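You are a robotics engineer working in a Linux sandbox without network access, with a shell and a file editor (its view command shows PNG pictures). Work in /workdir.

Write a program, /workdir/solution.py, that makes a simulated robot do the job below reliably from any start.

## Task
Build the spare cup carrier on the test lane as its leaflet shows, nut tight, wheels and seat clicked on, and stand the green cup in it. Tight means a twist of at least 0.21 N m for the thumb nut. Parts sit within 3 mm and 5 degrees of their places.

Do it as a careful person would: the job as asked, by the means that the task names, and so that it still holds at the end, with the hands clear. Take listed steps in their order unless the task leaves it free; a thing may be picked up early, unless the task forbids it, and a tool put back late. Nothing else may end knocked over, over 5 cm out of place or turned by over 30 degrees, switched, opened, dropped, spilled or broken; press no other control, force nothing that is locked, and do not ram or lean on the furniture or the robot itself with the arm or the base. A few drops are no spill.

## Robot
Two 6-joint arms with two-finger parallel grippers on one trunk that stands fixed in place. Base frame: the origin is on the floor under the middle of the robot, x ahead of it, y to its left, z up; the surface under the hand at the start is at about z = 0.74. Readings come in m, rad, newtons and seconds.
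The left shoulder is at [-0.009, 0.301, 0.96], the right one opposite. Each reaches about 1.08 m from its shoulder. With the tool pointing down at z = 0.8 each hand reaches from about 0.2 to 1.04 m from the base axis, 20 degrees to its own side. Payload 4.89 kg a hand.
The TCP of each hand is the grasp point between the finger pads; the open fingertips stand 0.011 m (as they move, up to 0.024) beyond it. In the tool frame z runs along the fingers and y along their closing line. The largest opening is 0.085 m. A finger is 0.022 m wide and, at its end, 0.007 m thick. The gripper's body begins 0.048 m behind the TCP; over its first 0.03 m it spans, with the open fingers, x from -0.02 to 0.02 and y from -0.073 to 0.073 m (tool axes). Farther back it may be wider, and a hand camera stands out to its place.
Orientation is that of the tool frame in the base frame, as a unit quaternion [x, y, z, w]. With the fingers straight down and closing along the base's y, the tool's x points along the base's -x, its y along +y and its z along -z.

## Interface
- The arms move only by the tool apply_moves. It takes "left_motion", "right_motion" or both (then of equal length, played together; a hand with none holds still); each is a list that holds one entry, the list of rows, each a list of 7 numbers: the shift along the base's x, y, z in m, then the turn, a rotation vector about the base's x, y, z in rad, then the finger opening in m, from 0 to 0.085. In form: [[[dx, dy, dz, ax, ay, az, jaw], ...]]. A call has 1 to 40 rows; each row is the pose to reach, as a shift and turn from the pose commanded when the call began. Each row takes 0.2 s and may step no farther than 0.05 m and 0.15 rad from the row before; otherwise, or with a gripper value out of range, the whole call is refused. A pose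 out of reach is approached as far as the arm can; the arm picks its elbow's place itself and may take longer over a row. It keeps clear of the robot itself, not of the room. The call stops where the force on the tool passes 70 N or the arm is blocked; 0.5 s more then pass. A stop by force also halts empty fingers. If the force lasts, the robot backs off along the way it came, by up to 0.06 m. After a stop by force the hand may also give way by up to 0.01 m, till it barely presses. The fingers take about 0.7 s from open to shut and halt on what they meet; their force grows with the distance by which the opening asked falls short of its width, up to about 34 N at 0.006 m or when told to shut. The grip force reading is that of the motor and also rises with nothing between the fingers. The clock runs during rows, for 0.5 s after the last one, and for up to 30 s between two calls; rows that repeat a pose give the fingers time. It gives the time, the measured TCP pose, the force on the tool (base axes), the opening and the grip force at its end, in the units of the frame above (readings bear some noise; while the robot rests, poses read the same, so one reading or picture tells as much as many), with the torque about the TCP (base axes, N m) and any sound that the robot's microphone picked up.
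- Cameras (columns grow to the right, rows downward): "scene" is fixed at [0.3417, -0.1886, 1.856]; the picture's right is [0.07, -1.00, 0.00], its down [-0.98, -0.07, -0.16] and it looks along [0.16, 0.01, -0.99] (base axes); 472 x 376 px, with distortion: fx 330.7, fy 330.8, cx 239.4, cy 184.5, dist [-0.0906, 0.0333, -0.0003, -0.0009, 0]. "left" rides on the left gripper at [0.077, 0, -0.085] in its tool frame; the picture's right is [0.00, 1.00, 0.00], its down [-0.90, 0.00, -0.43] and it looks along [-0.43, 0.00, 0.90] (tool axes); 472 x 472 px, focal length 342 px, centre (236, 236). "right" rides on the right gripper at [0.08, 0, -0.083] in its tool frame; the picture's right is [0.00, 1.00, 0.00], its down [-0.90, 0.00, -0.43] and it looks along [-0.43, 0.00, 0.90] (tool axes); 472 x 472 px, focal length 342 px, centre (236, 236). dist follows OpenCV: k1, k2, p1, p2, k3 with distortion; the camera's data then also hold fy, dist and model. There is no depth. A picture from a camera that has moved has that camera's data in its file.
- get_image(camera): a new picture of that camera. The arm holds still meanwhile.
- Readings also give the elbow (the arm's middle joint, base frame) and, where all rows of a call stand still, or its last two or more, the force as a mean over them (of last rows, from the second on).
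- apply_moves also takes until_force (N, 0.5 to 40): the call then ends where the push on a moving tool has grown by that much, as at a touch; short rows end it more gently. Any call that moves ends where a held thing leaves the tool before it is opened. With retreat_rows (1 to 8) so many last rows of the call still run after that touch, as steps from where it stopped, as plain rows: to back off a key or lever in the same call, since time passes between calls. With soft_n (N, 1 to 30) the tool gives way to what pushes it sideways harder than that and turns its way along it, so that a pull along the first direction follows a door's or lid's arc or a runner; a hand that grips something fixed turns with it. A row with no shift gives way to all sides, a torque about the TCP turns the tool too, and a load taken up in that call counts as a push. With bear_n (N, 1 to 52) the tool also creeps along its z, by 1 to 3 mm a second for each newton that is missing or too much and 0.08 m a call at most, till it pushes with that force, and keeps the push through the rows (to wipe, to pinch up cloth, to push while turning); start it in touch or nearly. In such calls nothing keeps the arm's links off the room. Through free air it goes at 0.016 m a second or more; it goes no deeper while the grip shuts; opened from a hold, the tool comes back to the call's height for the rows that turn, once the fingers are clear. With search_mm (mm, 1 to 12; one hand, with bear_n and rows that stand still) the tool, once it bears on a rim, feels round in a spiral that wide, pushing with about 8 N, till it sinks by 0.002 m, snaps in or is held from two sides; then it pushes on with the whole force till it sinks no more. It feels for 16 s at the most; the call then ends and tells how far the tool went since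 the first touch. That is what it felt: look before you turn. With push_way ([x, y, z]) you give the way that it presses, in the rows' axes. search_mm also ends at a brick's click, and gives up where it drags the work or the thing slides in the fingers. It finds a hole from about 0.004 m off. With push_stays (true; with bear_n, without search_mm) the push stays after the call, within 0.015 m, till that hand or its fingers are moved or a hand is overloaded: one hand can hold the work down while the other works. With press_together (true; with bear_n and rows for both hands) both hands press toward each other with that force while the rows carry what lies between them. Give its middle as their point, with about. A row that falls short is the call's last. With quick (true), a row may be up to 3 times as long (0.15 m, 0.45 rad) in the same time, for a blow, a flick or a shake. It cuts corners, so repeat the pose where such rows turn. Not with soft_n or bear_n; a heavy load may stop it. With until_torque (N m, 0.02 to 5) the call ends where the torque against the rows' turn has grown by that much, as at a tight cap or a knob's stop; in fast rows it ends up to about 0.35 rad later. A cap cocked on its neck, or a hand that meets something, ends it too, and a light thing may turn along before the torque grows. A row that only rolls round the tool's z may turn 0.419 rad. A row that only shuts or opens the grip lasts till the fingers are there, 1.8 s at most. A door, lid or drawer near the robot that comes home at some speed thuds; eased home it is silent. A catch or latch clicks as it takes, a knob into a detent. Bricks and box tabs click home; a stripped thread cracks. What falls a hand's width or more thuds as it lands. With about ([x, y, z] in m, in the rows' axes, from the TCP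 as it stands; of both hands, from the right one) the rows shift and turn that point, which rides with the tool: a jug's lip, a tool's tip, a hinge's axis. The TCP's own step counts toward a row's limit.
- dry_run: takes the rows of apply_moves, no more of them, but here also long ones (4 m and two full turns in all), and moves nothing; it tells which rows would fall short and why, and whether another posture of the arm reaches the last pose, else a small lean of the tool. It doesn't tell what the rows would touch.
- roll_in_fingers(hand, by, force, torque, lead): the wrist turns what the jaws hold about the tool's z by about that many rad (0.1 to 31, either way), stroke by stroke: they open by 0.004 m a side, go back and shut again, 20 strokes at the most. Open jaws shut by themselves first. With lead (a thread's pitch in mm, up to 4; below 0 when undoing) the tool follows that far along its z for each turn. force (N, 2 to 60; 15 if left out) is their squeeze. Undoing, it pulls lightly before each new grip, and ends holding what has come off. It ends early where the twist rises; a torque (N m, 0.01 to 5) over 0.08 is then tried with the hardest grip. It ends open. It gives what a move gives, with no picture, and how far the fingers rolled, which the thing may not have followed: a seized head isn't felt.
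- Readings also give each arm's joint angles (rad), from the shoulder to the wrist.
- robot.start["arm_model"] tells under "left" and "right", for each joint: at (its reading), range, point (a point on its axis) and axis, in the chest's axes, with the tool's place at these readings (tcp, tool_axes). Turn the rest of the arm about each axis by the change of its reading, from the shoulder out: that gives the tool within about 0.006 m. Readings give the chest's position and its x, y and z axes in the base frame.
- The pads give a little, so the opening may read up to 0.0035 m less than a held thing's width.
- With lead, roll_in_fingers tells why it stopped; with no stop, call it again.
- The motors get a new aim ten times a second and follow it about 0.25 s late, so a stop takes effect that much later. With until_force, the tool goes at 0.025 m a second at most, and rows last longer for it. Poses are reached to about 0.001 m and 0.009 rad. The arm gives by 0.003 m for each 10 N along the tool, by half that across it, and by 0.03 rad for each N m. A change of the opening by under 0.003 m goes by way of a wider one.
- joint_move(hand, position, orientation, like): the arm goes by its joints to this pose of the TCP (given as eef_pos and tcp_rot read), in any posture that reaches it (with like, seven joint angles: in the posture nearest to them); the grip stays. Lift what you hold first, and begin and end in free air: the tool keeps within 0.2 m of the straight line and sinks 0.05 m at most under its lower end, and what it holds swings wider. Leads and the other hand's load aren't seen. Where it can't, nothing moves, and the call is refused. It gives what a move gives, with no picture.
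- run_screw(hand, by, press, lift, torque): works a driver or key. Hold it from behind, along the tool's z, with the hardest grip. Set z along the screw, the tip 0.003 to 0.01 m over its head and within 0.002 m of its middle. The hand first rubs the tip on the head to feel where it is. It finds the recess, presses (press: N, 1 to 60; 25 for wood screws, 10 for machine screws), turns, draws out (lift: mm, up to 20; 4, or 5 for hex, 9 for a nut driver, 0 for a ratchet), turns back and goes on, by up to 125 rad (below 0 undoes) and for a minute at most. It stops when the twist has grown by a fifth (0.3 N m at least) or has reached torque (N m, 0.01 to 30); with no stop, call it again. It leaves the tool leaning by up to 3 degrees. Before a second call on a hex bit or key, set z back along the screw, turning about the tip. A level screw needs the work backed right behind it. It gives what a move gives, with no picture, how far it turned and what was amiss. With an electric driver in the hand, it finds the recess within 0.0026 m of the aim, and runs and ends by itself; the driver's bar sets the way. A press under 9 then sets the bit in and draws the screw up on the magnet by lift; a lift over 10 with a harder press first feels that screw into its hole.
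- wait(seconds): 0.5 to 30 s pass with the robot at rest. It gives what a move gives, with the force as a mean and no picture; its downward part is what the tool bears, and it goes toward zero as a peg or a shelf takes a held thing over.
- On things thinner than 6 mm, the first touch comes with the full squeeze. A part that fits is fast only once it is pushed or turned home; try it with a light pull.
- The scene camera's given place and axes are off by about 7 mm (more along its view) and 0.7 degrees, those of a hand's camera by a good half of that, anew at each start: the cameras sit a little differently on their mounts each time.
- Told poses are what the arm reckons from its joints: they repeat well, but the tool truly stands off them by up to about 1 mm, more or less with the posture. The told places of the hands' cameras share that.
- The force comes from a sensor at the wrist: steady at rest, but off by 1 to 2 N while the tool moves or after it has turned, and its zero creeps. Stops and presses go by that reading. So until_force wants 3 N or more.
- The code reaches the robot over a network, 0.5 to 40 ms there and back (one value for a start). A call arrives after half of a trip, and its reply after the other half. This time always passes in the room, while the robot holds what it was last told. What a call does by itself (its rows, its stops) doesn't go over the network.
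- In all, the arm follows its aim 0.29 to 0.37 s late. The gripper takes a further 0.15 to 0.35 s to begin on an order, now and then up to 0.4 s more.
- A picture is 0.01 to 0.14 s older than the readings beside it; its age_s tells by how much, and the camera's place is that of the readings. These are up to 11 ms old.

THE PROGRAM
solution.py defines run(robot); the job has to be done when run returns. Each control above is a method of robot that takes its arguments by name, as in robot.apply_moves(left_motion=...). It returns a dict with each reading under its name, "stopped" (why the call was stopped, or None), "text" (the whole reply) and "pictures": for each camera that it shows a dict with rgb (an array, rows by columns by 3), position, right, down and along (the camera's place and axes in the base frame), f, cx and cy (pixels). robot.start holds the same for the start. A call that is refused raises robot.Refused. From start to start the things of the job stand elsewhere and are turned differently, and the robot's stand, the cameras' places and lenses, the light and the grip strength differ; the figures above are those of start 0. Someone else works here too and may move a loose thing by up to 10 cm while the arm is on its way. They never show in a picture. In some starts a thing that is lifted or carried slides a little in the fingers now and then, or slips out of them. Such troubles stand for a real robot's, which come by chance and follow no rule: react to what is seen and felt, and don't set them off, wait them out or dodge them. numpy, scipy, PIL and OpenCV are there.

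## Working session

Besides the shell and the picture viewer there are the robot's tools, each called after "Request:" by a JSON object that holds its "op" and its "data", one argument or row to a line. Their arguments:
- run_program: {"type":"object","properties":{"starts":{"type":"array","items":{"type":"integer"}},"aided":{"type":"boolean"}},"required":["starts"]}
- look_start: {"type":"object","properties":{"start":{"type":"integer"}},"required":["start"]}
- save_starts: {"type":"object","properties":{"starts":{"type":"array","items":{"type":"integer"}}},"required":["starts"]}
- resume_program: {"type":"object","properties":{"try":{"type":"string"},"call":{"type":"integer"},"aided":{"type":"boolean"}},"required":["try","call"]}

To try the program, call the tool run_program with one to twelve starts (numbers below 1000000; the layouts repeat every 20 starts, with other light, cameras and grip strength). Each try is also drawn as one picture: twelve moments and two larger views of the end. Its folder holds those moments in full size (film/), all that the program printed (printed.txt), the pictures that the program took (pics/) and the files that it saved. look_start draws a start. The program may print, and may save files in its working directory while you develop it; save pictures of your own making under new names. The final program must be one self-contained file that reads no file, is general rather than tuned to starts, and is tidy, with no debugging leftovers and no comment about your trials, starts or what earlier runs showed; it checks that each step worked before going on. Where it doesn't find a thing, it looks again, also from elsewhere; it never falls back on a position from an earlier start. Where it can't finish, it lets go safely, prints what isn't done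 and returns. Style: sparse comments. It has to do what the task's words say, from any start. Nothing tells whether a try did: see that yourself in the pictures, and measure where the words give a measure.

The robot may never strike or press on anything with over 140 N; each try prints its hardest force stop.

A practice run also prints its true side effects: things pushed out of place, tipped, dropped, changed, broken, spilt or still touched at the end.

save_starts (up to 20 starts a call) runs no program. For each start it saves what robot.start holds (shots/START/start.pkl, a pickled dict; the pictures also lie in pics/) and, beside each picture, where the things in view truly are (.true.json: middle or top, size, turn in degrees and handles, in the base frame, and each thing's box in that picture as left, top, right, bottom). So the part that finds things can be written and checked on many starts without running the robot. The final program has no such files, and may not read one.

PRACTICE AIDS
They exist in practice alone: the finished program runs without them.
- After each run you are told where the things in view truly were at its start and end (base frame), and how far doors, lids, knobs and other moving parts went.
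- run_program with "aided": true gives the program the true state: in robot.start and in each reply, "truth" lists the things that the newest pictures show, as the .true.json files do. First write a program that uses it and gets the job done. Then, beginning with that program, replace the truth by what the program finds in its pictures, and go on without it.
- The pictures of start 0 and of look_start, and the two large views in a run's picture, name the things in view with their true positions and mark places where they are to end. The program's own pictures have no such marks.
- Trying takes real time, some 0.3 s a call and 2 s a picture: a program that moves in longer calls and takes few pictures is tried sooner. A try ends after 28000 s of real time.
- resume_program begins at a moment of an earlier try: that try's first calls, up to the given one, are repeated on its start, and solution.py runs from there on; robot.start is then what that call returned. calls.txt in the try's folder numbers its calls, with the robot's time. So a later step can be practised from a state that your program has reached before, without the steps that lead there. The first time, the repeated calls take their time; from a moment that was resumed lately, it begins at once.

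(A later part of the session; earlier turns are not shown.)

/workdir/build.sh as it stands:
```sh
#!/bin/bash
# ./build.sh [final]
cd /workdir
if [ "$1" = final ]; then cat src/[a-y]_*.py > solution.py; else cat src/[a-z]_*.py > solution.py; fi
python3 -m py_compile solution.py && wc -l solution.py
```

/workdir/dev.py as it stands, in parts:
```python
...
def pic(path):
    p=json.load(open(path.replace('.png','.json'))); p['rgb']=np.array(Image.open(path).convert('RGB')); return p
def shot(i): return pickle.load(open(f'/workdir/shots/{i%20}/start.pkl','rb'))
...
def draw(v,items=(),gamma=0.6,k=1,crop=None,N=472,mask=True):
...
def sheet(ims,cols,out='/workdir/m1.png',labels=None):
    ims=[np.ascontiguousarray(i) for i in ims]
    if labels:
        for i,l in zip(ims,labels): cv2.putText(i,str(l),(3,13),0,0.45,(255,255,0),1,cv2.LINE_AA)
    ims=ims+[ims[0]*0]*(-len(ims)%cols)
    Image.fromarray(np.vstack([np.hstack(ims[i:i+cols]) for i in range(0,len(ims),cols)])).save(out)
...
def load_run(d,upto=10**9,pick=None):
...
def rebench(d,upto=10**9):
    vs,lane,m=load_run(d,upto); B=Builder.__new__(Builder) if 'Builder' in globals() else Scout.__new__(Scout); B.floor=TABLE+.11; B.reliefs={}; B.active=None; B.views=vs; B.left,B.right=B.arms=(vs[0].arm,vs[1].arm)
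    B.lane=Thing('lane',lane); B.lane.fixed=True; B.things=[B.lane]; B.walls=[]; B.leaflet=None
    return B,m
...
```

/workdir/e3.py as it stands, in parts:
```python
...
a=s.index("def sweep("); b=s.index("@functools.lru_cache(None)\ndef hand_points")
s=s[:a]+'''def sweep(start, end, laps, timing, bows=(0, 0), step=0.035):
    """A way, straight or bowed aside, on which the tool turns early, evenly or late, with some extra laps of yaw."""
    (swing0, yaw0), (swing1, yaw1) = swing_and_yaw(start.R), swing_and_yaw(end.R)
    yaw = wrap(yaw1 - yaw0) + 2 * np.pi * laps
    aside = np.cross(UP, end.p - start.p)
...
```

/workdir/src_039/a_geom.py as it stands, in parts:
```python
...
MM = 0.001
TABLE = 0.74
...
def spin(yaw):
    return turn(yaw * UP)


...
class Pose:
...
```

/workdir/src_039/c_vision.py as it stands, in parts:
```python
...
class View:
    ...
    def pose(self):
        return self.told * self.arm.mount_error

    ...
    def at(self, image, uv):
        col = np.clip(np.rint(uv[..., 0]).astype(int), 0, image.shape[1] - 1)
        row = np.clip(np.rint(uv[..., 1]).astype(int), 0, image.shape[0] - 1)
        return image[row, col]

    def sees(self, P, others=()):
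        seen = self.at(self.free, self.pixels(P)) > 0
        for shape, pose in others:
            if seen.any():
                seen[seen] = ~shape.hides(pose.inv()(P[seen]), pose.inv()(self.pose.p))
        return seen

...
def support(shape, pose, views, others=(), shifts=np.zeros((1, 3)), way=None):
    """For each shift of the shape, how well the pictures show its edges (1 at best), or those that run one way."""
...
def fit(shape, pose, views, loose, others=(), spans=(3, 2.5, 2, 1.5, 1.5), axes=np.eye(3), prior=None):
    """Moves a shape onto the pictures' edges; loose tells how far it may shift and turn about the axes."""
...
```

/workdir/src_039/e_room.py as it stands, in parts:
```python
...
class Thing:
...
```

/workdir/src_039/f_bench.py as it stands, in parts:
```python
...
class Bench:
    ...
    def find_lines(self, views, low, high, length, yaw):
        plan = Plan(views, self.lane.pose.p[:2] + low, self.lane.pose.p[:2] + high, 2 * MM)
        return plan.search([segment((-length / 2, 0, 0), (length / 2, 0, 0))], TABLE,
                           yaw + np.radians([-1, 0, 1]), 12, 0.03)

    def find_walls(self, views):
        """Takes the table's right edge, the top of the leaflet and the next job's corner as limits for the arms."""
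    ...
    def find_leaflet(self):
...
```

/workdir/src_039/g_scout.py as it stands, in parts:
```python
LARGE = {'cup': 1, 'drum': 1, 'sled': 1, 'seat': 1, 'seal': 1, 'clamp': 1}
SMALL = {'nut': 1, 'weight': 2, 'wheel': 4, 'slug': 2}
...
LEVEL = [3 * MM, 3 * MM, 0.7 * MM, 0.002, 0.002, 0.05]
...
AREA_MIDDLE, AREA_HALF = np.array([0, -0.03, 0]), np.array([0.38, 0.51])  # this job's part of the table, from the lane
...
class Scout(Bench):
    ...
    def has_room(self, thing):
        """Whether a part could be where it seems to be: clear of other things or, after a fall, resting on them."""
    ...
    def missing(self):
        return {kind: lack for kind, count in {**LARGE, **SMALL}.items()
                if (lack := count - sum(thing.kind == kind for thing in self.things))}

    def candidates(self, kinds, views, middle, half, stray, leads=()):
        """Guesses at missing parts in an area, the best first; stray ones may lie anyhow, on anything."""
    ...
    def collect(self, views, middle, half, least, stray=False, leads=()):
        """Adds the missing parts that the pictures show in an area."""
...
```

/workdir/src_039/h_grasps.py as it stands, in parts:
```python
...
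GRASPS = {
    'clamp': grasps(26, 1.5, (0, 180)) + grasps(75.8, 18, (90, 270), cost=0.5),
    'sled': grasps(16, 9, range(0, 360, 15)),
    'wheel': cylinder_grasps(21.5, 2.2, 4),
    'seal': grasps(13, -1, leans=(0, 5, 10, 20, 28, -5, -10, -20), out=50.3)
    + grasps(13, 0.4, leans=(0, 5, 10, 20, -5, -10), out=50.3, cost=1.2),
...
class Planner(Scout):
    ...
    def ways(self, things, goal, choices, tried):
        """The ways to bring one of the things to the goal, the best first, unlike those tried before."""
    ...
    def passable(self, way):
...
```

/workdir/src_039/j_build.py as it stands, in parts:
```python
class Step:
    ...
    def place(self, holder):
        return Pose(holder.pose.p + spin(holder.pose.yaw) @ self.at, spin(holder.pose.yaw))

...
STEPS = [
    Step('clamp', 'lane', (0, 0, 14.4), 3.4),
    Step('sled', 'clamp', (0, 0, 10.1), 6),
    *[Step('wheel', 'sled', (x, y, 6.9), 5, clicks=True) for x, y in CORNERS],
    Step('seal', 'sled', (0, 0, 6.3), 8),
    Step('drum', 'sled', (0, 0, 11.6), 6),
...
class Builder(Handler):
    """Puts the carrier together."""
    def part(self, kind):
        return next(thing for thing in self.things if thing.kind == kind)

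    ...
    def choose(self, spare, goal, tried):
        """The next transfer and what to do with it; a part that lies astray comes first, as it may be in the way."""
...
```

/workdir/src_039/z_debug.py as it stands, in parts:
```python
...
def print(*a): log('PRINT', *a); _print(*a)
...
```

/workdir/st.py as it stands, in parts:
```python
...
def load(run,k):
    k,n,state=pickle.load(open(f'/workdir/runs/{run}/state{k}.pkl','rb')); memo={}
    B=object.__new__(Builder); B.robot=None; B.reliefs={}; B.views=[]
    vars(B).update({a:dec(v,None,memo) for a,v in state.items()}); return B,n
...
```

```bash
cd /workdir && ls -d runs/*_start4 runs/*_start24 runs/*_start44 runs/*_start64 runs/*_start84 2>/dev/null; for d in runs/*_start44 runs/*_start64 runs/*_start24; do echo == $d; grep -iE "wall|clamp" $d/log.txt 2>/dev/null | cut -c1-220 | head -8; done; cat src/z_debug.py
```

```text
runs/010_start4
runs/014_start4
runs/017_start24
runs/019_start24
runs/020_start24
runs/027_start44
runs/037_start64
runs/040_start84
== runs/027_start44
[52 p26 99s] STEP clamp
[122 p52 341s] pick clamp right lean 40 cost 1.71 [ 626. -574.  740.]
[126 p54 348s]   measure clamp [0.57] rise -0.3 d [ 0.01 -0.27  0.  ] rot [-0.01 -0.    0.01] lane [-435.07  -43.72    0.19] 73.5
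[128 p55 350s]   measure clamp [0.57 0.66] rise -0.7 d [-0.26 -0.11  0.  ] rot [-0.    0.   -0.16] lane [-435.18  -43.45    0.19] 73.4
[135 p56 367s]   hold clamp 0.84 d [-0.48 -0.26 -0.41] rot [-0.03  0.23 -0.05] w 76.0/76.0 true [-0.2 -1.3 -0.2] tilt 0
[143 p58 377s]   measure clamp [0.74 0.78] rise -0.1 d [-0.24 -0.42  0.  ] rot [-0.01 -0.02  0.14] lane [-0.42  0.24 14.4 ] 0.1
[147 p60 380s]   measure clamp [0.79 0.71] rise -1.1 d [-0.05 -0.03  0.  ] rot [ 0.01 -0.01 -0.03] lane [-0.44  0.29 14.4 ] 0.1
[176 p70 476s]   measure clamp [0.64 0.7 ] rise -1.7 d [0.08 0.03 0.  ] rot [ 0.02 -0.01  0.01] lane [-0.41  0.21 14.4 ] 0.1
== runs/037_start64
[52 p26 102s] STEP clamp
[72 p32 164s] pick clamp right lean 30 cost 1.43 [ 626. -574.  740.]
[76 p34 171s]   measure clamp [0.49] rise 0.1 d [-0.94 -0.89  0.  ] rot [-0.01  0.01  0.27] lane [-435.54  -41.72    0.43] 73.5
[78 p35 173s]   measure clamp [0.49 0.63] rise -0.1 d [-0.28  0.12  0.  ] rot [-0.02  0.01  0.04] lane [-435.42  -41.44    0.43] 73.6
[84 p36 186s]   hold clamp 0.73 d [-0.75  0.27 -0.44] rot [ 0.24 -0.05 -0.03] w 76.1/76.1 true [-0.9 -0.9 -0.3] tilt 0
[92 p38 197s]   measure clamp [0.67 0.68] rise -0.4 d [-0.21  0.16  0.  ] rot [-0.01  0.02 -0.06] lane [ 0.18  0.21 14.4 ] -0.1
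[96 p40 200s]   measure clamp [0.64 0.62] rise -0.9 d [-0.3  -0.44  0.  ] rot [-0.01 -0.   -0.08] lane [-0.26  0.51 14.4 ] -0.1
[276 p94 656s]   measure clamp [0.45 0.57] rise -0.5 d [ 1.16 -0.25  0.  ] rot [-0.   -0.01  0.31] lane [-0.51 -0.65 14.4 ] 0.2
== runs/017_start24
== runs/019_start24
== runs/020_start24
[52 p26 102s] STEP clamp
[70 p31 160s] pick clamp right lean 30 cost 2.03 [ 626. -575.  740.]
[72 p32 164s]   measure clamp [0.53] rise -0.5 d [-0.12 -0.99  0.  ] rot [-0.02  0.    0.13] lane [-435.5   -40.82    0.16] 73.4
[74 p33 166s]   measure clamp [0.54 0.71] rise -0.7 d [-0.26  0.16  0.  ] rot [0.   0.01 0.04] lane [-435.34  -40.56    0.16] 73.5
[80 p34 180s]   hold clamp 0.81 d [-0.21  1.24 -0.12] rot [0.05 0.5  0.14] w 75.9/75.9 true [0.4 0.9 0. ] tilt 0
[88 p36 191s]   measure clamp [0.72 0.73] rise -0.7 d [-0.13 -0.06  0.  ] rot [0.02 0.04 0.29] lane [-0.06  0.15 14.4 ] 0.3
[92 p38 195s]   measure clamp [0.71 0.69] rise -1.8 d [ 0.02 -0.08  0.  ] rot [-0.   -0.01 -0.11] lane [-0.14  0.13 14.4 ] 0.2
[204 p65 365s]    TRUTH clamp  [ 586. -143.  783.] tilt 5 off [ 3.7 -2.1  7.6] in tool [ 529. -284.  831.]


import pickle, time, traceback
np.set_printoptions(precision=2, suppress=True, linewidth=170)
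LOG = []
STATE = {}
def log(*a):
    P = STATE.get('P'); LOG.append(f"[{P.n} p{len(VIEWS) - 1} {P.t:.0f}s] " + ' '.join(str(x) for x in a))
class Proxy:
    def __init__(s, robot):
        s.r, s.n, s.start, s.Refused = robot, 0, robot.start, robot.Refused
        s.t = 0; s.last = robot.start; s.known = []
    def __getattr__(s, name):
        def call(**kw):
            if s.n > STATE.get('cap', 1100): raise SystemExit
            r = getattr(s.r, name)(**kw); s.n += 1; s.t = r.get('t', s.t); s.last = r
            if r.get('stopped') and 'as much as was asked' not in r['stopped'] and 'it sank' not in r['stopped']: log('   !!', name, r['stopped'])
            for l in r['text'].split('\n'):
                if l.startswith('heard'): log('   !!', l)
            if name == 'roll_in_fingers': log('   roll', r.get('fingers rolled'), r[kw['hand'] + '_eef_pos'][2], r['stopped'])
            return r
        return call
VIEWS = []; RECS = []
_init = View.__init__
def init(s, picture, arm):
    _init(s, picture, arm); s.n = len(VIEWS); s.truth = arm.robot.last.get('truth') if arm.robot.n else None
    VIEWS.append((arm.robot.n, arm.side, s.jaw, s.truth))
    B = STATE.get('B')
    for t in s.truth or []:
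        kind = NAMES.get(t['name']); c = np.array(t['centre'])
        if not kind or not B or B.views: continue
        mid = UP * t['size'][2] / 2
        bel = [(arm.pose * arm.in_hand if arm.load is th else th.pose, th) for th in B.things if th.kind == kind and all(a.load is not th for a in B.arms if a is not arm)]
        if not bel: e = (kind, 'unknown', tuple(c), t['tilt'])
        else:
            p, th = min(bel, key=lambda b: norm(b[0](mid) - c)); d = c - p(mid)
            if norm(d) < (5 if th.fixed else 3.5) * MM and abs(min(t['tilt'], 180 - t['tilt']) - np.degrees(min(p.tilt, np.pi - p.tilt))) < 3.5: continue
            e = (kind, 'held' if arm.load is th else '', tuple(c), t['tilt'])
        if e not in SEEN: SEEN.add(e); log('   TRUTH', e[0], e[1], c * 1000, 'tilt', t['tilt'], 'off', (d / MM).round(1) if bel else '', 'in tool', (d @ arm.pose.R / MM).round(1) if e[1] == 'held' else (arm.pose.p * 1000).round())
SEEN = set()
NAMES = {'belt clamp':'clamp','carrier sled':'sled','drum seal':'seal','carrier drum':'drum','ballast weight':'weight','sensor slug':'slug','test cup':'cup','guide wheel':'wheel','thumb nut':'nut','cup seat':'seat'}
View.__init__ = init
def dpose(a, b, R=np.eye(3)): return f"d {(a.p - b.p) @ R / MM} rot {np.degrees(turn_of(a.R @ b.R.T) @ R)}"
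def raw(pose): return pose.p, pose.R
def wrapm(cls, name):
    def deco(f):
        orig = getattr(cls, name)
        setattr(cls, name, lambda *a, **k: f(orig, *a, **k))
    return deco
def rec(tag, B, thing, views, pose):
    RECS.append((tag, thing.kind, [v.n for v in views], raw(pose), [(t.kind, raw(t.pose)) for t in B.standing if t is not thing]))
@wrapm(Builder, 'measure')
def _(orig, B, thing, views, *a, **k):
    before = thing.pose; r = orig(B, thing, views, *a, **k)
    log('  measure', thing.kind, np.array(r[0]), f'rise {r[1] / MM:.1f}', dpose(thing.pose, before), 'lane', B.lane.pose.inv()(thing.pose.p) / MM, '' if thing.shape.round else f'{np.degrees(wrap(thing.pose.yaw - B.lane.pose.yaw, np.pi)):.1f}')
    rec('measure', B, thing, views, thing.pose); return r
def cand(B, r, thing): return f"{thing.kind} {r:.2f} {(thing.middle * 1000).round()} tilt {np.degrees(thing.pose.tilt):.0f} {'askew' * bool(thing.askew)} {'room' * bool(B.has_room(thing))}"
@wrapm(Builder, 'candidates')
def _(orig, B, *a, **k):
    r = orig(B, *a, **k)
    if not B.views and r: log('    candidates', '; '.join(cand(B, *c) for c in r[:4]))
    return r
@wrapm(Builder, 'find_again')
def _(orig, B, thing):
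    log('FIND', thing.kind, (thing.middle * 1000).round()); t0 = time.process_time(); orig(B, thing); t = [t for t in B.things if t.kind == thing.kind][-1]
    log('FOUND', t.kind, (t.middle * 1000).round(), f'tilt {np.degrees(t.pose.tilt):.0f}', f'cpu {time.process_time() - t0:.0f}')
@wrapm(Builder, 'check_hold')
def _(orig, B, arm):
    th = arm.load; before = arm.in_hand
    try: r = orig(B, arm)
    finally: RECS.append(('hold', th.kind, [len(VIEWS) - 1], raw(arm.pose * arm.in_hand), [(th.kind, raw(arm.pose * before))]))
    log('  hold', th.kind, f'{r:.2f}', dpose(arm.in_hand, before), f'w {arm.width / MM:.1f}/{arm.held_width / MM:.1f}', true_off(arm)); return r
@wrapm(Builder, 'lower')
def _(orig, B, arm, goal):
    STATE['goal'] = goal
    r = orig(B, arm, goal); log(f'  lower gap {arm.load_above(goal) / MM:.1f}', 'touch' if arm.stopped else 'free', true_off(arm)); return r
@wrapm(Builder, 'take_hold')
def _(orig, B, way):
    log('pick', way.thing.kind, way.arm.side, f'lean {180 - np.degrees((way.start * way.grasp.pose).tilt):.0f} cost {way.cost:.2f}', (way.thing.pose.p * 1000).round())
    return orig(B, way)
@wrapm(Builder, 'skew')
def _(orig, B, views):
    r = orig(B, views); log('  SKEW', f'{np.degrees(r):.2f}', [t['centre'][:2] for t in views[-1].truth or [] if t['name'] == 'guide wheel']); return r
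@wrapm(Builder, 'shift')
def _(orig, B, way):
    log('SHIFT', way.thing.kind, (way.goal.p * 1000).round(), f'tilt {np.degrees(way.start.tilt):.0f} -> {np.degrees(way.goal.tilt):.0f}'); return orig(B, way)
@wrapm(Builder, 'lift')
def _(orig, B, arm):
    orig(B, arm)
    if STATE.get('after_lift'): STATE['after_lift'](B, arm)
@wrapm(Builder, 'travel')
def _(orig, B, arm, goal):
    rng = STATE.get('rng')
    if not (arm.load and rng and STATE['k'] not in STATE.setdefault('dropped', set()) and norm(goal.p - arm.aim.p) > 0.06): return orig(B, arm, goal)
    STATE['dropped'].add(STATE['k'])
    poses = B.relief.low_way(arm, arm.aim, goal)
    if not poses or rng.random() > STATE['chance'].get(arm.load.kind, 0): return orig(B, arm, goal)
    arm.move(poses[:max(2, int(len(poses) * rng.uniform(0.35, 1)))])
    big = arm.load.kind in ('sled', 'drum', 'seat')
    for _ in range(30):
        way, angle = spin(rng.uniform(0, 7))[0], rng.uniform(0, 0.3 if big else 0.9)
        up = arm.aim.moved(UP * (0.012 + angle * arm.load.shape.size)); to = up.moved([0, 0, 0], angle * way)
        if B.relief.lets_pass(arm, straight(up, to)) and min(B.relief.above(B.relief.roomy, p(np.vstack([hand_outline(OPEN, arm.load_points), hand_points(85)[1]]))) for p in straight(up, to)) > 0.004: break
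    else: to = up
    arm.move(straight(arm.aim, up) + straight(up, to)); log('DROP', arm.load.kind, (arm.pose(arm.in_hand.p) * 1000).round(), f'{np.degrees(angle):.0f}')
    shake = spin(rng.uniform(0, 7))[0] * 0.012; arm.jaw = min(arm.width + 0.03, OPEN)
    arm.play([to.moved(shake * k) for k in (1, -1, 1, -1, 0)] + [to] * 2); arm.jaw = arm.width; arm.holds = False
    raise Trouble('synthetic drop')
def enc(x):
    if isinstance(x, Pose): return ('#pose', x.p, x.R)
    if isinstance(x, Thing): return ('#thing', id(x), {k: enc(v) for k, v in vars(x).items() if k != 'shape'})
    if isinstance(x, Arm): return ('#arm', id(x), {k: enc(v) for k, v in vars(x).items() if k != 'robot'})
    if isinstance(x, (list, tuple)): return ('#list', type(x), [enc(v) for v in x])
    return x
def dec(x, robot, memo):
    if not isinstance(x, tuple): return x
    if x[0] == '#pose': return Pose(x[1], x[2])
    if x[0] == '#list': return x[1](dec(v, robot, memo) for v in x[2])
    if x[1] not in memo:
        o = memo[x[1]] = object.__new__(Thing if x[0] == '#thing' else Arm)
        vars(o).update({k: dec(v, robot, memo) for k, v in x[2].items()})
        if x[0] == '#thing': o.shape = SHAPES[o.kind]; o.has_fallen = getattr(o, 'has_fallen', False)
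        else: o.robot = robot
    return memo[x[1]]
@wrapm(Builder, 'install')
def _(orig, B, step):
    k = STATE['k'] = STEPS.index(step); log('STEP', step.kind)
    if k >= STATE.get('until', 99): raise SystemExit
    pickle.dump((k, STATE['P'].n, {a: enc(v) for a, v in vars(B).items() if a not in ('robot', 'reliefs', 'views')}), open(f'state{k}.pkl', 'wb'))
    return orig(B, step)
def true_off(arm):
    th = arm.load; T = [t for t in arm.robot.last.get('truth') or [] if th and NAMES.get(t['name']) == th.kind]
    if not T: return ''
    p = (arm.pose * arm.in_hand)(UP * T[0]['size'][2] / 2); t = min(T, key=lambda t: norm(t['centre'] - p))
    return f"true {((t['centre'] - p) @ arm.pose.R / MM).round(1)} tilt {t['tilt']}"
@wrapm(Arm, 'press')
def _(orig, arm, *a, **k):
    p, t = arm.pose, arm.robot.t; orig(arm, *a, **k)
    log('  PRESS', *a, *k.values(), 'd', (arm.pose.p - p.p) @ p.R / MM, f"gap {arm.load_above(STATE['goal']) / MM:.1f} {arm.robot.t - t:.0f}s", true_off(arm), 'F', np.array(arm.robot.last[arm.side + '_ft_force']))
@wrapm(Arm, 'play')
def _(orig, arm, poses, **k):
    r = orig(arm, poses, **k)
    if r and not k and len(poses) > 1 and norm(arm.pose.p - poses[-1].p) > 2 * MM:
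        log('   short', len(poses), dpose(arm.pose, poses[-1]), (poses[-1].p * 1000).round(), 'F', np.array(arm.robot.last[arm.side + '_ft_force']), 'T', np.array(arm.robot.last[arm.side + '_ft_torque']), true_off(arm), STATE.get('verbose') and arm.text)
    return r
_print = print
def print(*a): log('PRINT', *a); _print(*a)
_run = run
_build = Builder.build
def build(B, steps):
    STATE['B'] = B
    if 'state' not in STATE:
        try: return _build(B, steps)
        except Exception: log(traceback.format_exc()); raise
    k, STATE['P'].n, state = STATE['state']; memo = {}
    vars(B).update({a: dec(v, B.robot, memo) for a, v in state.items()}); del steps[:k]
    while steps: B.install(steps[0]); steps.pop(0)
Builder.build = build
def run(robot):
    P = STATE['P'] = Proxy(robot); t0 = time.process_time()
    try:
        exec(open('/workdir/debug_cfg.py').read(), globals())
        if robot.start['t']:
            STATE['state'] = pickle.load(open(STATE['resume'], 'rb'))
            def blank(B, robot): B.robot, B.reliefs, B.views = robot, {}, []
            Builder.__init__ = blank
        _run(P)
    except SystemExit: pass
    except Exception: log(traceback.format_exc()); _print(traceback.format_exc().split('\n')[-2])
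    B = STATE.get('B')
    if B is None: return
    _print('calls', P.n, 'sim', round(P.t), 'cpu', round(time.process_time() - t0), 'MB', __import__('resource').getrusage(0).ru_maxrss // 1024)
    open('log.txt', 'w').write('\n'.join(LOG) + '\n')
    pickle.dump(dict(views=VIEWS, recs=RECS, arms={a.side: (a.mount.p, a.mount.R, a.mount_error.p, a.mount_error.R, a.offset) for a in B.arms}, lane=(B.lane.pose.p, B.lane.pose.R)), open('meta.pkl', 'wb'))
```

```bash
cd /workdir && ./build.sh && echo "STATE['until']=0" > debug_cfg.py && cat t13.py && cat runs/040_start84/calls.txt | tail -60 | cut -c1-150 | head -70
```

```text
2175 solution.py
from dev import *
lanes=pickle.load(open('lanes.pkl','rb'))
class R: pass
def alltruth(i):
    T=[]
    for f in glob.glob(f'shots/{i}/pics/*.true.json'):
        for t in json.load(open(f))['things']:
            if not any(u['name']==t['name'] and norm(np.subtract(u['centre'],t['centre']))<0.003 for u in T): T.append(t)
    return T
def setup(i):
    r=R(); r.start=shot(i); B=Builder(r); B.find_lane(); p=B.lane.pose.p
    B.lane.pose=Pose([0.582+0.05*round((p[0]-0.582)/0.05),-0.09+0.05*round((p[1]+0.09)/0.05),TABLE],spin(np.pi/2)); p=B.lane.pose.p
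    B.leaflet=Thing('leaflet',Pose(p+[0.22,0,0],turn([0,-np.pi/3,0])))
    B.walls=[(p+[0.2,0.57,0],np.array([0.35,0.94,0])),(p+[0,-0.498,0],np.array([0,-1.,0])),(p+[0.375,0,0],np.array([1.,0,0]))]
    for t in alltruth(i):
        if t['name'] in NAMES: B.things.append(Thing(NAMES[t['name']],true_pose(t)))
        if t['name']=='seal rest': B.things.append(Thing('rest',true_pose(t)))
    B.headroom=0; B.field=cv2.convexHull(np.float32([thing.pose.p[:2] / MM for thing in B.things]))
    return B
def dry(B):
    out=[]
    def desc(w): return f'{w.arm.side[0]}{180-np.degrees((w.start*w.grasp.pose).tilt):.0f}/{w.cost:.1f}'
    def put_in(step,way):
        if way.cost>0.7 or step.kind=='seal': out.append(f'{step.kind}:{desc(way)}')
        way.thing.pose=way.goal; way.thing.fixed=True; B.active=way.arm
    def shift(way): out.append(f'SHIFT-{way.thing.kind}:{desc(way)}'); way.thing.pose=way.goal; B.active=way.arm
    B.put_in,B.shift=put_in,shift
    for step in STEPS:
        try:
            if not any(t.kind==step.kind and not t.fixed for t in B.things): raise Trouble('unseen')
            t0=time.time(); B.install(step)
            if time.time()-t0>8: out.append(f'({time.time()-t0:.0f}s)')
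        except Trouble as t:
            c=[t for t in B.things if t.kind==step.kind and not t.fixed]
            out.append(f'{step.kind}:NONE{(c[0].pose.p-B.lane.pose.p)[:2].round(3)}' if c else step.kind+'?')
            if c: B.things.remove(c[0])
            th=Thing(step.kind,step.place(B.part(step.holder))); th.fixed=True; B.things.append(th)
    return ' '.join(out)
def one(i):
    B=setup(i); t0=time.time(); return f'{i} {B.lane.pose.p[:2]} {dry(B)} {round(time.time()-t0)}s'
if __name__=='__main__':
    cv2.setNumThreads(1)
    with multiprocessing.Pool() as p:
        for l in p.imap(one,list(map(int,sys.argv[1:])) or range(20)): print(l,flush=True)
65 163.1 s apply_moves
66 163.1 s get_image
67 166.7 s apply_moves
68 166.7 s get_image
69 169.9 s apply_moves
70 170.0 s get_image
71 173.6 s apply_moves
72 173.6 s get_image
73 177.7 s apply_moves
74 180.3 s apply_moves
75 180.4 s get_image
76 184.4 s apply_moves
77 184.4 s get_image
78 187.4 s apply_moves
79 187.5 s get_image
80 191.7 s apply_moves
81 191.7 s get_image
82 196.9 s apply_moves
83 199.4 s apply_moves
84 201.9 s apply_moves
85 202.0 s get_image
86 206.0 s apply_moves
87 206.0 s get_image
88 209.2 s apply_moves
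89 209.3 s get_image
90 213.3 s apply_moves
91 213.3 s get_image
92 216.1 s apply_moves
93 218.2 s apply_moves
94 218.2 s get_image
95 222.2 s apply_moves
96 222.3 s get_image
97 227.1 s apply_moves
98 229.6 s apply_moves
99 229.7 s get_image
100 233.7 s apply_moves
101 233.7 s get_image
102 236.7 s apply_moves
103 236.7 s get_image
104 241.0 s apply_moves
105 244.9 s apply_moves
106 246.4 s apply_moves
107 246.4 s get_image
108 249.6 s apply_moves
109 249.7 s get_image
110 256.3 s apply_moves
111 256.3 s get_image
112 260.3 s apply_moves
113 260.4 s get_image
114 285.8 s apply_moves
115 285.9 s get_image
116 290.4 s apply_moves
117 294.3 s apply_moves
118 297.8 s apply_moves
119 297.8 s get_image
120 304.9 s apply_moves
121 304.9 s get_image
122 316.6 s apply_moves
123 320.8 s apply_moves
124 321.9 s apply_moves
```

Request:
{"op": "run_program", "data": {
  "starts": [84],
  "aided": true
}}

```text
start 84: the program ran to its end; ended at 291 s after 119 calls; force stops 0; side effects: none; picture: runs/041_start84/film.png
truly, at the start (base frame, m): belt clamp middle [0.625, -0.575, 0.761], turned -16.0 degrees; carrier sled middle [0.459, 0.014, 0.761], turned 83.0 degrees; drum seal middle [0.708, -0.097, 0.752], turned -91.0 degrees; carrier drum middle [0.688, 0.175, 0.759], turned 167.0 degrees; ballast weight middle [0.55, -0.346, 0.751], turned -65.0 degrees; sensor slug middle [0.382, -0.415, 0.753], turned 6.0 degrees; ballast weight middle [0.489, -0.465, 0.751], turned 162.0 degrees; sensor slug middle [0.427, -0.124, 0.753], turned -68.0 degrees; test cup middle [0.714, -0.48, 0.793], turned 19.0 degrees; guide wheel middle [0.379, -0.491, 0.747], turned -97.0 degrees; guide wheel middle [0.314, -0.518, 0.747], turned 49.0 degrees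; guide wheel middle [0.527, -0.27, 0.747], turned 157.0 degrees; guide wheel middle [0.57, -0.446, 0.747], turned 121.0 degrees; thumb nut middle [0.495, -0.321, 0.747], turned -115.0 degrees; cup seat middle [0.707, -0.297, 0.754], turned 73.0 degrees; seal rest middle [0.708, -0.097, 0.745], turned -91.0 degrees
truly, at the end (base frame, m): belt clamp middle [0.625, -0.575, 0.761], turned -16.0 degrees; carrier sled middle [0.459, 0.014, 0.761], turned 83.0 degrees; drum seal middle [0.708, -0.097, 0.752], turned -91.0 degrees; carrier drum middle [0.688, 0.175, 0.759], turned 167.0 degrees; ballast weight middle [0.55, -0.346, 0.751], turned -65.0 degrees; ballast weight middle [0.489, -0.465, 0.751], turned 162.0 degrees; sensor slug middle [0.427, -0.124, 0.753], turned -68.0 degrees; test cup middle [0.714, -0.48, 0.793], turned 19.0 degrees; guide wheel middle [0.527, -0.27, 0.747], turned 157.0 degrees; guide wheel middle [0.57, -0.446, 0.747], turned 121.0 degrees; thumb nut middle [0.495, -0.321, 0.747], turned -115.0 degrees; cup seat middle [0.707, -0.297, 0.754], turned 73.0 degrees; orange valve cap middle [0.512, 0.37, 0.756], turned 90.0 degrees; yellow valve cap middle [0.512, 0.43, 0.756], turned 90.0 degrees; red valve cap middle [0.512, 0.49, 0.756], turned 90.0 degrees; pilot lens middle [0.607, 0.37, 0.751], turned 90.0 degrees
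calls 119 sim 291 cpu 72 MB 663
```

```bash
cd /workdir && cut -c1-260 runs/041_start84/log.txt; cat dev.py; ls runs/041_start84
```

```text
[119 p51 291s] STEP clamp
import glob,json,pickle,sys,time
for f in sorted(glob.glob('/workdir/src/[a-y]_*.py')): exec(compile(open(f).read(),f,'exec'))
from PIL import Image
np.set_printoptions(precision=4,suppress=True,linewidth=170)
class FakeArm:
    offset=np.zeros(3)
    def rebase(s,o): s.offset=o
    def __init__(s,start,side,err=None):
        p=start['pictures'][side]
        tool=Pose(start[side+'_eef_pos'],Rotation.from_quat(start[side+'_tcp_rot']).as_matrix())
        s.mount=tool.inv()*Pose(p['position'],Rotation.from_matrix(np.array([p['right'],p['down'],p['along']]).T).as_matrix())
        s.mount_error=Pose([0,0,0]) if err is None else Pose(np.array(err[:3])*MM,turn(np.array(err[3:])*MM)); s.calibrated=err is not None; s.width=0.085
def pic(path):
    p=json.load(open(path.replace('.png','.json'))); p['rgb']=np.array(Image.open(path).convert('RGB')); return p
def shot(i): return pickle.load(open(f'/workdir/shots/{i%20}/start.pkl','rb'))
def truth(i): return json.load(open(f'/workdir/shots/{i%20}/pics/000_scene.true.json'))['things']
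def draw(v,items=(),gamma=0.6,k=1,crop=None,N=472,mask=True):
    im=(255*(v.rgb/255.)**gamma).astype('uint8')
    if mask:
        e=(cv2.dilate(v.free,np.ones((3,3),'uint8'))!=v.free); im[e]=(0,255,255)
    A=np.array([[k,0,0],[0,k,0]],float)
    if crop is not None:
        uv=v.pixels(crop[1](np.vstack([p for p,_ in crop[0].rims]))).clip(0,472)
        m=(uv.max(0)+uv.min(0))/2; hs=(uv.max(0)-uv.min(0)).max()/2+14; k=N/2/hs
        A=np.array([[k,0,N/2-k*m[0]],[0,k,N/2-k*m[1]]])
    else: N=int(472*k)
    im=cv2.warpAffine(im,A,(N,N),flags=cv2.INTER_CUBIC)
    for j,(sh,ps) in enumerate(items):
        _,uv,_=v.edges(sh,ps)
        for u in uv@A[:,:2].T+A[:,2]: cv2.circle(im,tuple((u*16).astype(int).tolist()),13,[(255,0,0),(0,255,0),(255,255,0)][j%3 if crop is not None else 0],-1,cv2.LINE_AA,4)
    return im
def sheet(ims,cols,out='/workdir/m1.png',labels=None):
    ims=[np.ascontiguousarray(i) for i in ims]
    if labels:
        for i,l in zip(ims,labels): cv2.putText(i,str(l),(3,13),0,0.45,(255,255,0),1,cv2.LINE_AA)
    ims=ims+[ims[0]*0]*(-len(ims)%cols)
    Image.fromarray(np.vstack([np.hstack(ims[i:i+cols]) for i in range(0,len(ims),cols)])).save(out)
NAMES={'belt clamp':'clamp','carrier sled':'sled','drum seal':'seal','carrier drum':'drum','ballast weight':'weight','sensor slug':'slug','test cup':'cup','guide wheel':'wheel','thumb nut':'nut','cup seat':'seat'}
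def load_run(d,upto=10**9,pick=None):
    m=pickle.load(open(d+'/meta.pkl','rb')); arms={}
    for side,(p,R,ep,eR,*o) in m['arms'].items():
        a=FakeArm.__new__(FakeArm); a.mount=Pose(p,R); a.mount_error=Pose(ep,eR); a.calibrated=True; a.side=side; a.load=None; a.offset=o[0] if o else np.zeros(3); arms[side]=a
    vs=[]
    files=[f for f in sorted(glob.glob(d+'/pics/*.png'),key=lambda f:(int(f.split('/')[-1].split('_')[0]),f)) if 'scene' not in f]
    for n,((_,side,w,tr),f) in enumerate(zip(m['views'],files)):
        if n>upto or (pick is not None and n not in pick): continue
        arms[side].width=w; v=View(pic(f),arms[side]); v.n=n; v.truth=tr; vs.append(v)
    return vs,Pose(*m['lane']),m
def true_pose(t): return Pose([*t['centre'][:2],TABLE+0.01*(t['name']=='drum seal')],spin(np.radians(t['yaw'])))

def rebench(d,upto=10**9):
    vs,lane,m=load_run(d,upto); B=Builder.__new__(Builder) if 'Builder' in globals() else Scout.__new__(Scout); B.floor=TABLE+.11; B.reliefs={}; B.active=None; B.views=vs; B.left,B.right=B.arms=(vs[0].arm,vs[1].arm)
    B.lane=Thing('lane',lane); B.lane.fixed=True; B.things=[B.lane]; B.walls=[]; B.leaflet=None
    return B,m
def recal(B):
    for a in B.arms: a.calibrated=False; a.mount_error=Pose([0,0,0]); a.offset=np.zeros(3)
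    for a in B.arms: B.adjust(a,[v for v in B.views[2:] if v.arm is a][:8])
class Run:
    def __init__(s,d):
        s.d=d; s.m=m=pickle.load(open(d+'/meta.pkl','rb')); s.arms={}; s.cache={}
        for side,(p,R,ep,eR,o) in m['arms'].items():
            a=FakeArm.__new__(FakeArm); a.mount=Pose(p,R); a.mount_error=Pose(ep,eR); a.calibrated=True; a.side=side; a.offset=o; a.load=None; s.arms[side]=a
        s.files=[f for f in sorted(glob.glob(d+'/pics/*.png'),key=lambda f:(int(f.split('/')[-1].split('_')[0]),f)) if 'scene' not in f]
        s.lane=Pose(*m['lane'])
        s.recs=[(tag,kind,ns,Pose(*p),[(k,Pose(*q)) for k,q in oth]) for tag,kind,ns,p,oth in m['recs']]
    def view(s,n):
        if n not in s.cache:
            if len(s.cache)>12: s.cache.clear()
            _,side,w,tr=s.m['views'][n]; s.arms[side].width=w; v=s.cache[n]=View(pic(s.files[n]),s.arms[side]); v.n=n; v.truth=tr
        return s.cache[n]
def near(kind,pose,oth): return [(SHAPES[k],q) for k,q in oth if k!='rest' and norm(q.p-pose.p)<SHAPES[k].reach+SHAPES[kind].reach+0.08]
_vi=View.__init__
def _vinit(s,p,a): _vi(s,p,a); s.rgb=np.asarray(p['rgb'])[...,:3]
View.__init__=_vinit
calls.txt
film
film.png
log.txt
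meta.pkl
pics
printed.txt
solution.py
```

```bash
cd /workdir && cat > t50.py <<'EOF'
from dev import *
d=sys.argv[1]
B,m=rebench(d,26); B.headroom=0.1; B.field=None
B.find_walls(B.views[1:2]); print('first',B.walls, B.lane.pose.p)
B.find_leaflet(); B.find_walls(B.views); print(B.walls)
along=B.lane.pose.R[:,0]
for s,p in B.find_lines(B.views,(-0.4,-0.9),(0.4,-0.3),0.24,B.lane.pose.yaw+np.pi/2): print(round(float(s),2),p.p,np.degrees(p.yaw))
for kinds in (LARGE,SMALL):
    for s,t in B.candidates(kinds,B.views,B.lane.pose.p+AREA_MIDDLE,AREA_HALF,False)[:22]: print(t.kind,round(s,2),t.pose.p,np.degrees(t.pose.yaw).round(),B.has_room(t))
B.collect(B.views, B.lane.pose.p + AREA_MIDDLE, AREA_HALF, least=0.27); print(B.missing())
sheet([draw(v,[t.body for t in B.things],k=0.7) for v in B.views[22:27]]+[draw(B.views[1],k=0.7)],3)
EOF
python3 t50.py runs/041_start84
```

```text
first [(array([0.7852, 0.4299, 0.74  ]), array([0.3563, 0.9376, 0.    ])), (array([ 0.4794, -0.6388,  0.74  ]), array([-0.0067, -1.    , -0.    ]))] [ 0.5814 -0.1388  0.74  ]
[(array([0.7852, 0.4299, 0.74  ]), array([0.3563, 0.9376, 0.    ])), (array([ 0.9574, -0.6388,  0.74  ]), array([-0.0067, -1.    , -0.    ])), (array([ 0.9555, -0.1508,  1.0097]), array([ 1.    , -0.0067, -0.    ]))]
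0.85 [ 0.9574 -0.6388  0.74  ] 179.6172855989561
0.68 [ 0.3334 -0.6368  0.74  ] 179.6172855989561
0.68 [ 0.3614 -0.6368  0.74  ] 179.6172855989561
0.68 [ 0.2854 -0.6368  0.74  ] 179.6172855989561
0.68 [ 0.3014 -0.6368  0.74  ] 179.6172855989561
0.68 [ 0.7114 -0.6408  0.74  ] 178.6172855989561
0.66 [ 0.5634 -0.6388  0.74  ] 179.6172855989561
0.66 [ 0.5894 -0.6388  0.74  ] 179.6172855989561
0.62 [ 0.4774 -0.6388  0.74  ] 178.6172855989561
0.62 [ 0.4614 -0.6388  0.74  ] 178.6172855989561
0.21 [ 0.9094 -0.7588  0.74  ] -179.38271440104393
0.21 [ 0.7274 -0.7608  0.74  ] -179.38271440104393
cup 0.63 [ 0.7133 -0.4797  0.74  ] 0.0 True
seal 0.63 [ 0.7074 -0.0964  0.7497] -0.0 True
seat 0.52 [ 0.7054 -0.2958  0.74  ] 0.0 True
drum 0.52 [0.6869 0.1765 0.74  ] 167.0 True
sled 0.5 [0.459  0.0157 0.74  ] 83.0 True
seal 0.45 [ 0.7096 -0.0955  0.74  ] -0.0 True
seal 0.3 [ 0.7115 -0.2962  0.74  ] 0.0 True
seal 0.27 [ 0.7074 -0.0838  0.7497] 0.0 True
seal 0.26 [ 0.7078 -0.3026  0.7497] 0.0 True
seal 0.26 [ 0.7013 -0.2897  0.7497] -0.0 True
clamp 0.25 [ 0.9202 -0.6478  0.74  ] -0.0 True
clamp 0.24 [ 0.9059 -0.6478  0.74  ] -0.0 True
seal 0.24 [ 0.7092 -0.0821  0.74  ] -0.0 True
seal 0.23 [ 0.7092 -0.1096  0.74  ] 0.0 True
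seat 0.23 [ 0.7074 -0.0989  0.74  ] -0.0 True
clamp 0.21 [ 0.8857 -0.6476  0.74  ] -0.0 True
cup 0.21 [0.7034 0.1751 0.74  ] -0.0 True
cup 0.18 [ 0.7264 -0.3488  0.74  ] -0.0 True
clamp 0.13 [ 0.2164 -0.2134  0.74  ] 90.0 True
slug 0.84 [ 0.4272 -0.1221  0.74  ] 0.0 True
nut 0.75 [ 0.4936 -0.32    0.74  ] 0.0 True
wheel 0.7 [ 0.5264 -0.2689  0.74  ] -0.0 True
weight 0.65 [ 0.5481 -0.3446  0.74  ] -0.0 True
slug 0.63 [ 0.3809 -0.4134  0.74  ] -0.0 True
wheel 0.62 [ 0.3781 -0.489   0.74  ] -0.0 True
wheel 0.61 [ 0.5686 -0.4449  0.74  ] 0.0 True
weight 0.57 [ 0.4887 -0.4649  0.74  ] -0.0 True
wheel 0.52 [ 0.3129 -0.5165  0.74  ] 0.0 True
weight 0.29 [ 0.3123 -0.5149  0.74  ] 0.0 True
weight 0.29 [0.6856 0.1736 0.74  ] 0.0 True
weight 0.24 [ 0.3737 -0.4923  0.74  ] 0.0 True
nut 0.0 [ 0.4921 -0.4653  0.74  ] 0.0 True
nut 0.0 [ 0.3766 -0.4905  0.74  ] 0.0 True
nut 0.0 [ 0.5462 -0.3512  0.74  ] -0.0 True
wheel 0.0 [ 0.4944 -0.3192  0.74  ] -0.0 True
wheel 0.0 [ 0.4879 -0.4644  0.74  ] 0.0 True
wheel 0.0 [0.687  0.1784 0.74  ] -0.0 True
slug 0.0 [ 0.4872 -0.4672  0.74  ] 0.0 True
slug 0.0 [ 0.3699 -0.493   0.74  ] -0.0 True
slug 0.0 [ 0.206  -0.0891  0.74  ] -0.0 True
{'clamp': 1}
```

View /workdir/m1.png

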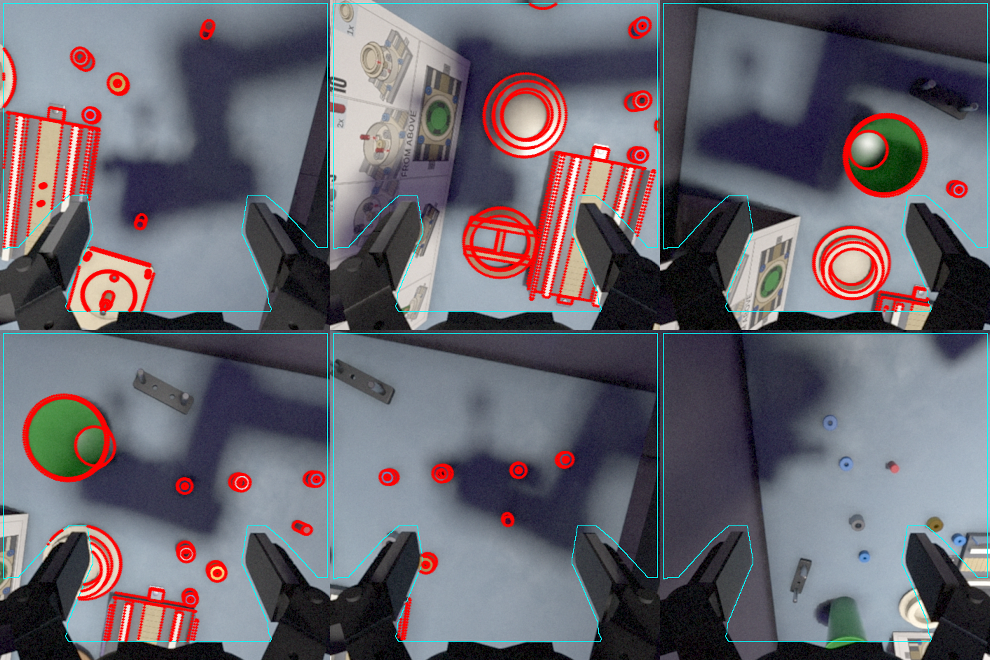

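```bash
cd /workdir && cat > t51.py <<'EOF'
from dev import *
d=sys.argv[1]
B,m=rebench(d); vs=B.views
cl=Thing('clamp',Pose([0.625,-0.575,TABLE],spin(np.radians(-16))))
for v in vs[22:]:
    ray=v.pose.R[:,2]; at=v.pose.p+ray*(TABLE-v.pose.p[2])/ray[2]
    f=v.sees(cl.points).mean()
    print(v.n,v.arm.side,v.pose.p.round(3),at.round(3),round(f,2), round(support(cl.shape,fit(cl.shape,cl.pose,[v],LEVEL)[0],[v])[0],2) if f>0.3 else '')
sheet([draw(v,[cl.body],k=0.55) for v in vs[27:]],5,labels=[v.n for v in vs[27:]],out='m2.png')
EOF
python3 t51.py runs/041_start84
```

```text
22 right [ 0.411 -0.261  1.11 ] [ 0.405 -0.213  0.74 ] 0.0 
23 right [ 0.743 -0.262  1.11 ] [ 0.736 -0.215  0.74 ] 0.0 
24 right [ 0.783 -0.492  1.11 ] [ 0.775 -0.445  0.74 ] 1.0 0.45
25 right [ 0.602 -0.471  1.11 ] [ 0.595 -0.425  0.74 ] 1.0 0.52
26 right [ 0.413 -0.491  1.11 ] [ 0.406 -0.445  0.74 ] 0.89 0.65
27 right [ 0.583 -0.14   1.021] [ 0.576 -0.106  0.74 ] 0.0 
28 right [ 0.489 -0.138  1.004] [ 0.548 -0.138  0.74 ] 0.0 
29 right [ 0.509 -0.11   1.02 ] [ 0.473 -0.111  0.74 ] 0.0 
30 right [ 0.49  -0.018  1.004] [ 0.501 -0.078  0.74 ] 0.0 
31 right [ 0.731 -0.113  1.021] [ 0.724 -0.077  0.74 ] 0.0 
32 right [ 0.638 -0.11   1.004] [ 0.696 -0.11   0.74 ] 0.0 
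33 right [ 0.508 -0.333  1.02 ] [ 0.474 -0.344  0.74 ] 0.0 
34 right [ 0.46  -0.254  1.004] [ 0.49  -0.305  0.74 ] 0.0 
35 right [ 0.731 -0.337  1.02 ] [ 0.713 -0.306  0.74 ] 0.0 
36 right [ 0.643 -0.366  1.004] [ 0.699 -0.346  0.74 ] 0.0 
37 left [0.503 0.114 1.019] [0.539 0.114 0.74 ] 0.0 
38 left [0.522 0.021 1.004] [0.513 0.078 0.74 ] 0.0 
39 left [0.73  0.116 1.02 ] [0.736 0.079 0.74 ] 0.0 
40 left [0.641 0.081 1.003] [0.696 0.101 0.74 ] 0.0 
41 right [ 0.279 -0.11   1.019] [ 0.315 -0.112  0.74 ] 0.0 
42 right [ 0.299 -0.018  1.005] [ 0.288 -0.077  0.74 ] 0.0 
43 right [ 0.281 -0.337  1.019] [ 0.287 -0.301  0.74 ] 0.0 
44 right [ 0.376 -0.335  1.004] [ 0.315 -0.335  0.74 ] 0.0 
45 left [0.279 0.113 1.019] [0.315 0.114 0.74 ] 0.0 
46 left [0.298 0.206 1.004] [0.287 0.147 0.74 ] 0.0 
47 right [ 0.505 -0.56   1.02 ] [ 0.532 -0.538  0.74 ] 0.52 0.3
48 right [ 0.46  -0.477  1.004] [ 0.489 -0.529  0.74 ] 1.0 0.69
49 right [ 0.626 -0.576  0.99 ] [ 0.61  -0.548  0.74 ] 1.0 0.47
50 right [ 0.695 -0.45   0.94 ] [ 0.594 -0.624  0.74 ] 1.0 0.34
51 right [ 0.612 -0.441  0.994] [ 0.654 -0.611  0.74 ] 1.0 0.62
```

```bash
cd /workdir && cat > t52.py <<'EOF'
from dev import *
import t13
d=sys.argv[1]
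A,m=rebench(d,26); A.headroom=0.1; A.field=None
A.find_walls(A.views[1:2]); A.find_leaflet(); A.find_walls(A.views)
A.collect(A.views, A.lane.pose.p + AREA_MIDDLE, AREA_HALF, least=0.27)
vs=load_run(d,pick=[49,50,51])[0]
for s,t in A.candidates(LARGE,vs,np.array([0.625,-0.575,TABLE]),0.09,False): print(t.kind,s,t.pose.p,np.degrees(t.pose.yaw),A.has_room(t))
A.collect(vs,np.array([0.625,-0.575,TABLE]),0.09,least=0.36); print(A.missing())
pickle.dump(([(t.kind,t.pose.p,t.pose.R) for t in A.things],A.walls,(A.leaflet.pose.p,A.leaflet.pose.R),{a.side:a.offset for a in A.arms}),open('s84.pkl','wb'))
EOF
python3 t52.py runs/041_start84
cat > t53.py <<'EOF'
from dev import *
class R: pass
things,walls,leaf,offs=pickle.load(open('s84.pkl','rb'))
def make():
    r=R(); r.start=shot(84); B=Builder(r)
    B.things=[Thing(k,Pose(p,RR)) for k,p,RR in things]; B.lane=B.things[0]; B.lane.fixed=True; B.walls=list(walls); B.leaflet=Thing('leaflet',Pose(*leaf))
    B.headroom=0; B.field=cv2.convexHull(np.float32([thing.pose.p[:2] / MM for thing in B.things]))
    return B
if __name__=='__main__':
    B=make(); step=STEPS[0]; th=B.part('clamp'); goal=step.place(B.lane)
    for k,w in enumerate(itertools.islice(B.ways([th],goal,GRASPS['clamp'],()),40)):
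        print(k,w.arm.side,round(w.cost,2),w.grasp.width,f'{180-np.degrees((w.start*w.grasp.pose).tilt):.0f}',bool(B.passable(w)))
    t0=time.time(); w,g=B.choose([th],goal,[]); print(w and (w.thing.kind,w.cost,w.goal.p),g,time.time()-t0)
EOF
python3 t53.py
```

```text
clamp 0.42481978689872785 [ 0.6243 -0.5727  0.74  ] 160.7716232811001 True
{}
('cup', np.float64(0.06152367304916924), array([ 0.4114, -0.2588,  0.74  ])) False 1.711066484451294
```

```bash
cd /workdir && cat > t54.py <<'EOF'
from dev import *
d=sys.argv[1]; lo=int(sys.argv[2])
files=[f for f in sorted(glob.glob(d+'/pics/*.png'),key=lambda f:(int(f.split('/')[-1].split('_')[0]),f)) if 'scene' not in f]
ims=[];labels=[]
for f in files:
    n=int(f.split('/')[-1].split('_')[0])
    if n<lo: continue
    p=pic(f); pos=np.array(p['position']); ray=np.array(p['along']); at=pos+ray*(TABLE-pos[2])/ray[2]
    print(n,pos.round(3),at.round(3))
    ims.append(cv2.resize((255*(p['rgb']/255.)**0.6).astype('uint8'),(300,300),interpolation=cv2.INTER_AREA)); labels.append(n)
sheet(ims[-8:],4,labels=labels[-8:])
EOF
python3 t54.py runs/040_start84 60
```

```text
61 [ 0.784 -0.493  1.1  ] [ 0.774 -0.444  0.74 ]
64 [ 0.604 -0.472  1.1  ] [ 0.595 -0.425  0.74 ]
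66 [ 0.413 -0.492  1.1  ] [ 0.404 -0.444  0.74 ]
69 [ 0.584 -0.142  1.01 ] [ 0.576 -0.108  0.74 ]
71 [ 0.668 -0.107  0.995] [ 0.614 -0.127  0.74 ]
73 [ 0.506 -0.111  1.01 ] [ 0.539 -0.099  0.74 ]
76 [ 0.554 -0.189  0.995] [ 0.526 -0.139  0.74 ]
78 [ 0.732 -0.108  1.01 ] [ 0.749 -0.14   0.74 ]
80 [ 0.665 -0.171  0.995] [ 0.707 -0.134  0.74 ]
83 [ 0.51  -0.335  1.01 ] [ 0.484 -0.357  0.74 ]
85 [ 0.462 -0.254  0.993] [ 0.528 -0.368  0.74 ]
87 [ 0.731 -0.333  1.01 ] [ 0.749 -0.363  0.74 ]
90 [ 0.644 -0.366  0.993] [ 0.767 -0.321  0.74 ]
93 [0.5   0.114 1.015] [0.535 0.114 0.74 ]
96 [0.522 0.026 1.001] [0.512 0.083 0.74 ]
98 [0.731 0.119 1.015] [0.735 0.083 0.74 ]
100 [0.646 0.081 1.   ] [0.7  0.1  0.74]
105 [ 0.281 -0.11   1.01 ] [ 0.316 -0.11   0.74 ]
107 [ 0.298 -0.023  0.995] [ 0.288 -0.079  0.74 ]
110 [ 0.283 -0.338  1.01 ] [ 0.288 -0.303  0.74 ]
112 [ 0.374 -0.335  0.995] [ 0.317 -0.334  0.74 ]
115 [0.276 0.114 1.015] [0.312 0.115 0.74 ]
118 [0.299 0.025 1.001] [0.288 0.084 0.74 ]
121 [ 0.506 -0.56   1.009] [ 0.532 -0.537  0.74 ]
123 [ 0.462 -0.483  0.995] [ 0.49  -0.531  0.74 ]
126 [ 0.626 -0.577  0.98 ] [ 0.61 -0.55  0.74]
130 [ 0.694 -0.458  0.933] [ 0.597 -0.627  0.74 ]
133 [ 0.616 -0.448  0.986] [ 0.658 -0.611  0.74 ]
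135 [ 0.624 -0.575  1.011] [ 0.643 -0.545  0.74 ]
137 [ 0.558 -0.518  0.996] [ 0.6   -0.554  0.74 ]
140 [ 0.626 -0.577  0.979] [ 0.61 -0.55  0.74]
144 [ 0.554 -0.498  0.952] [ 0.605 -0.584  0.74 ]
147 [ 0.696 -0.458  0.932] [ 0.598 -0.627  0.74 ]
```

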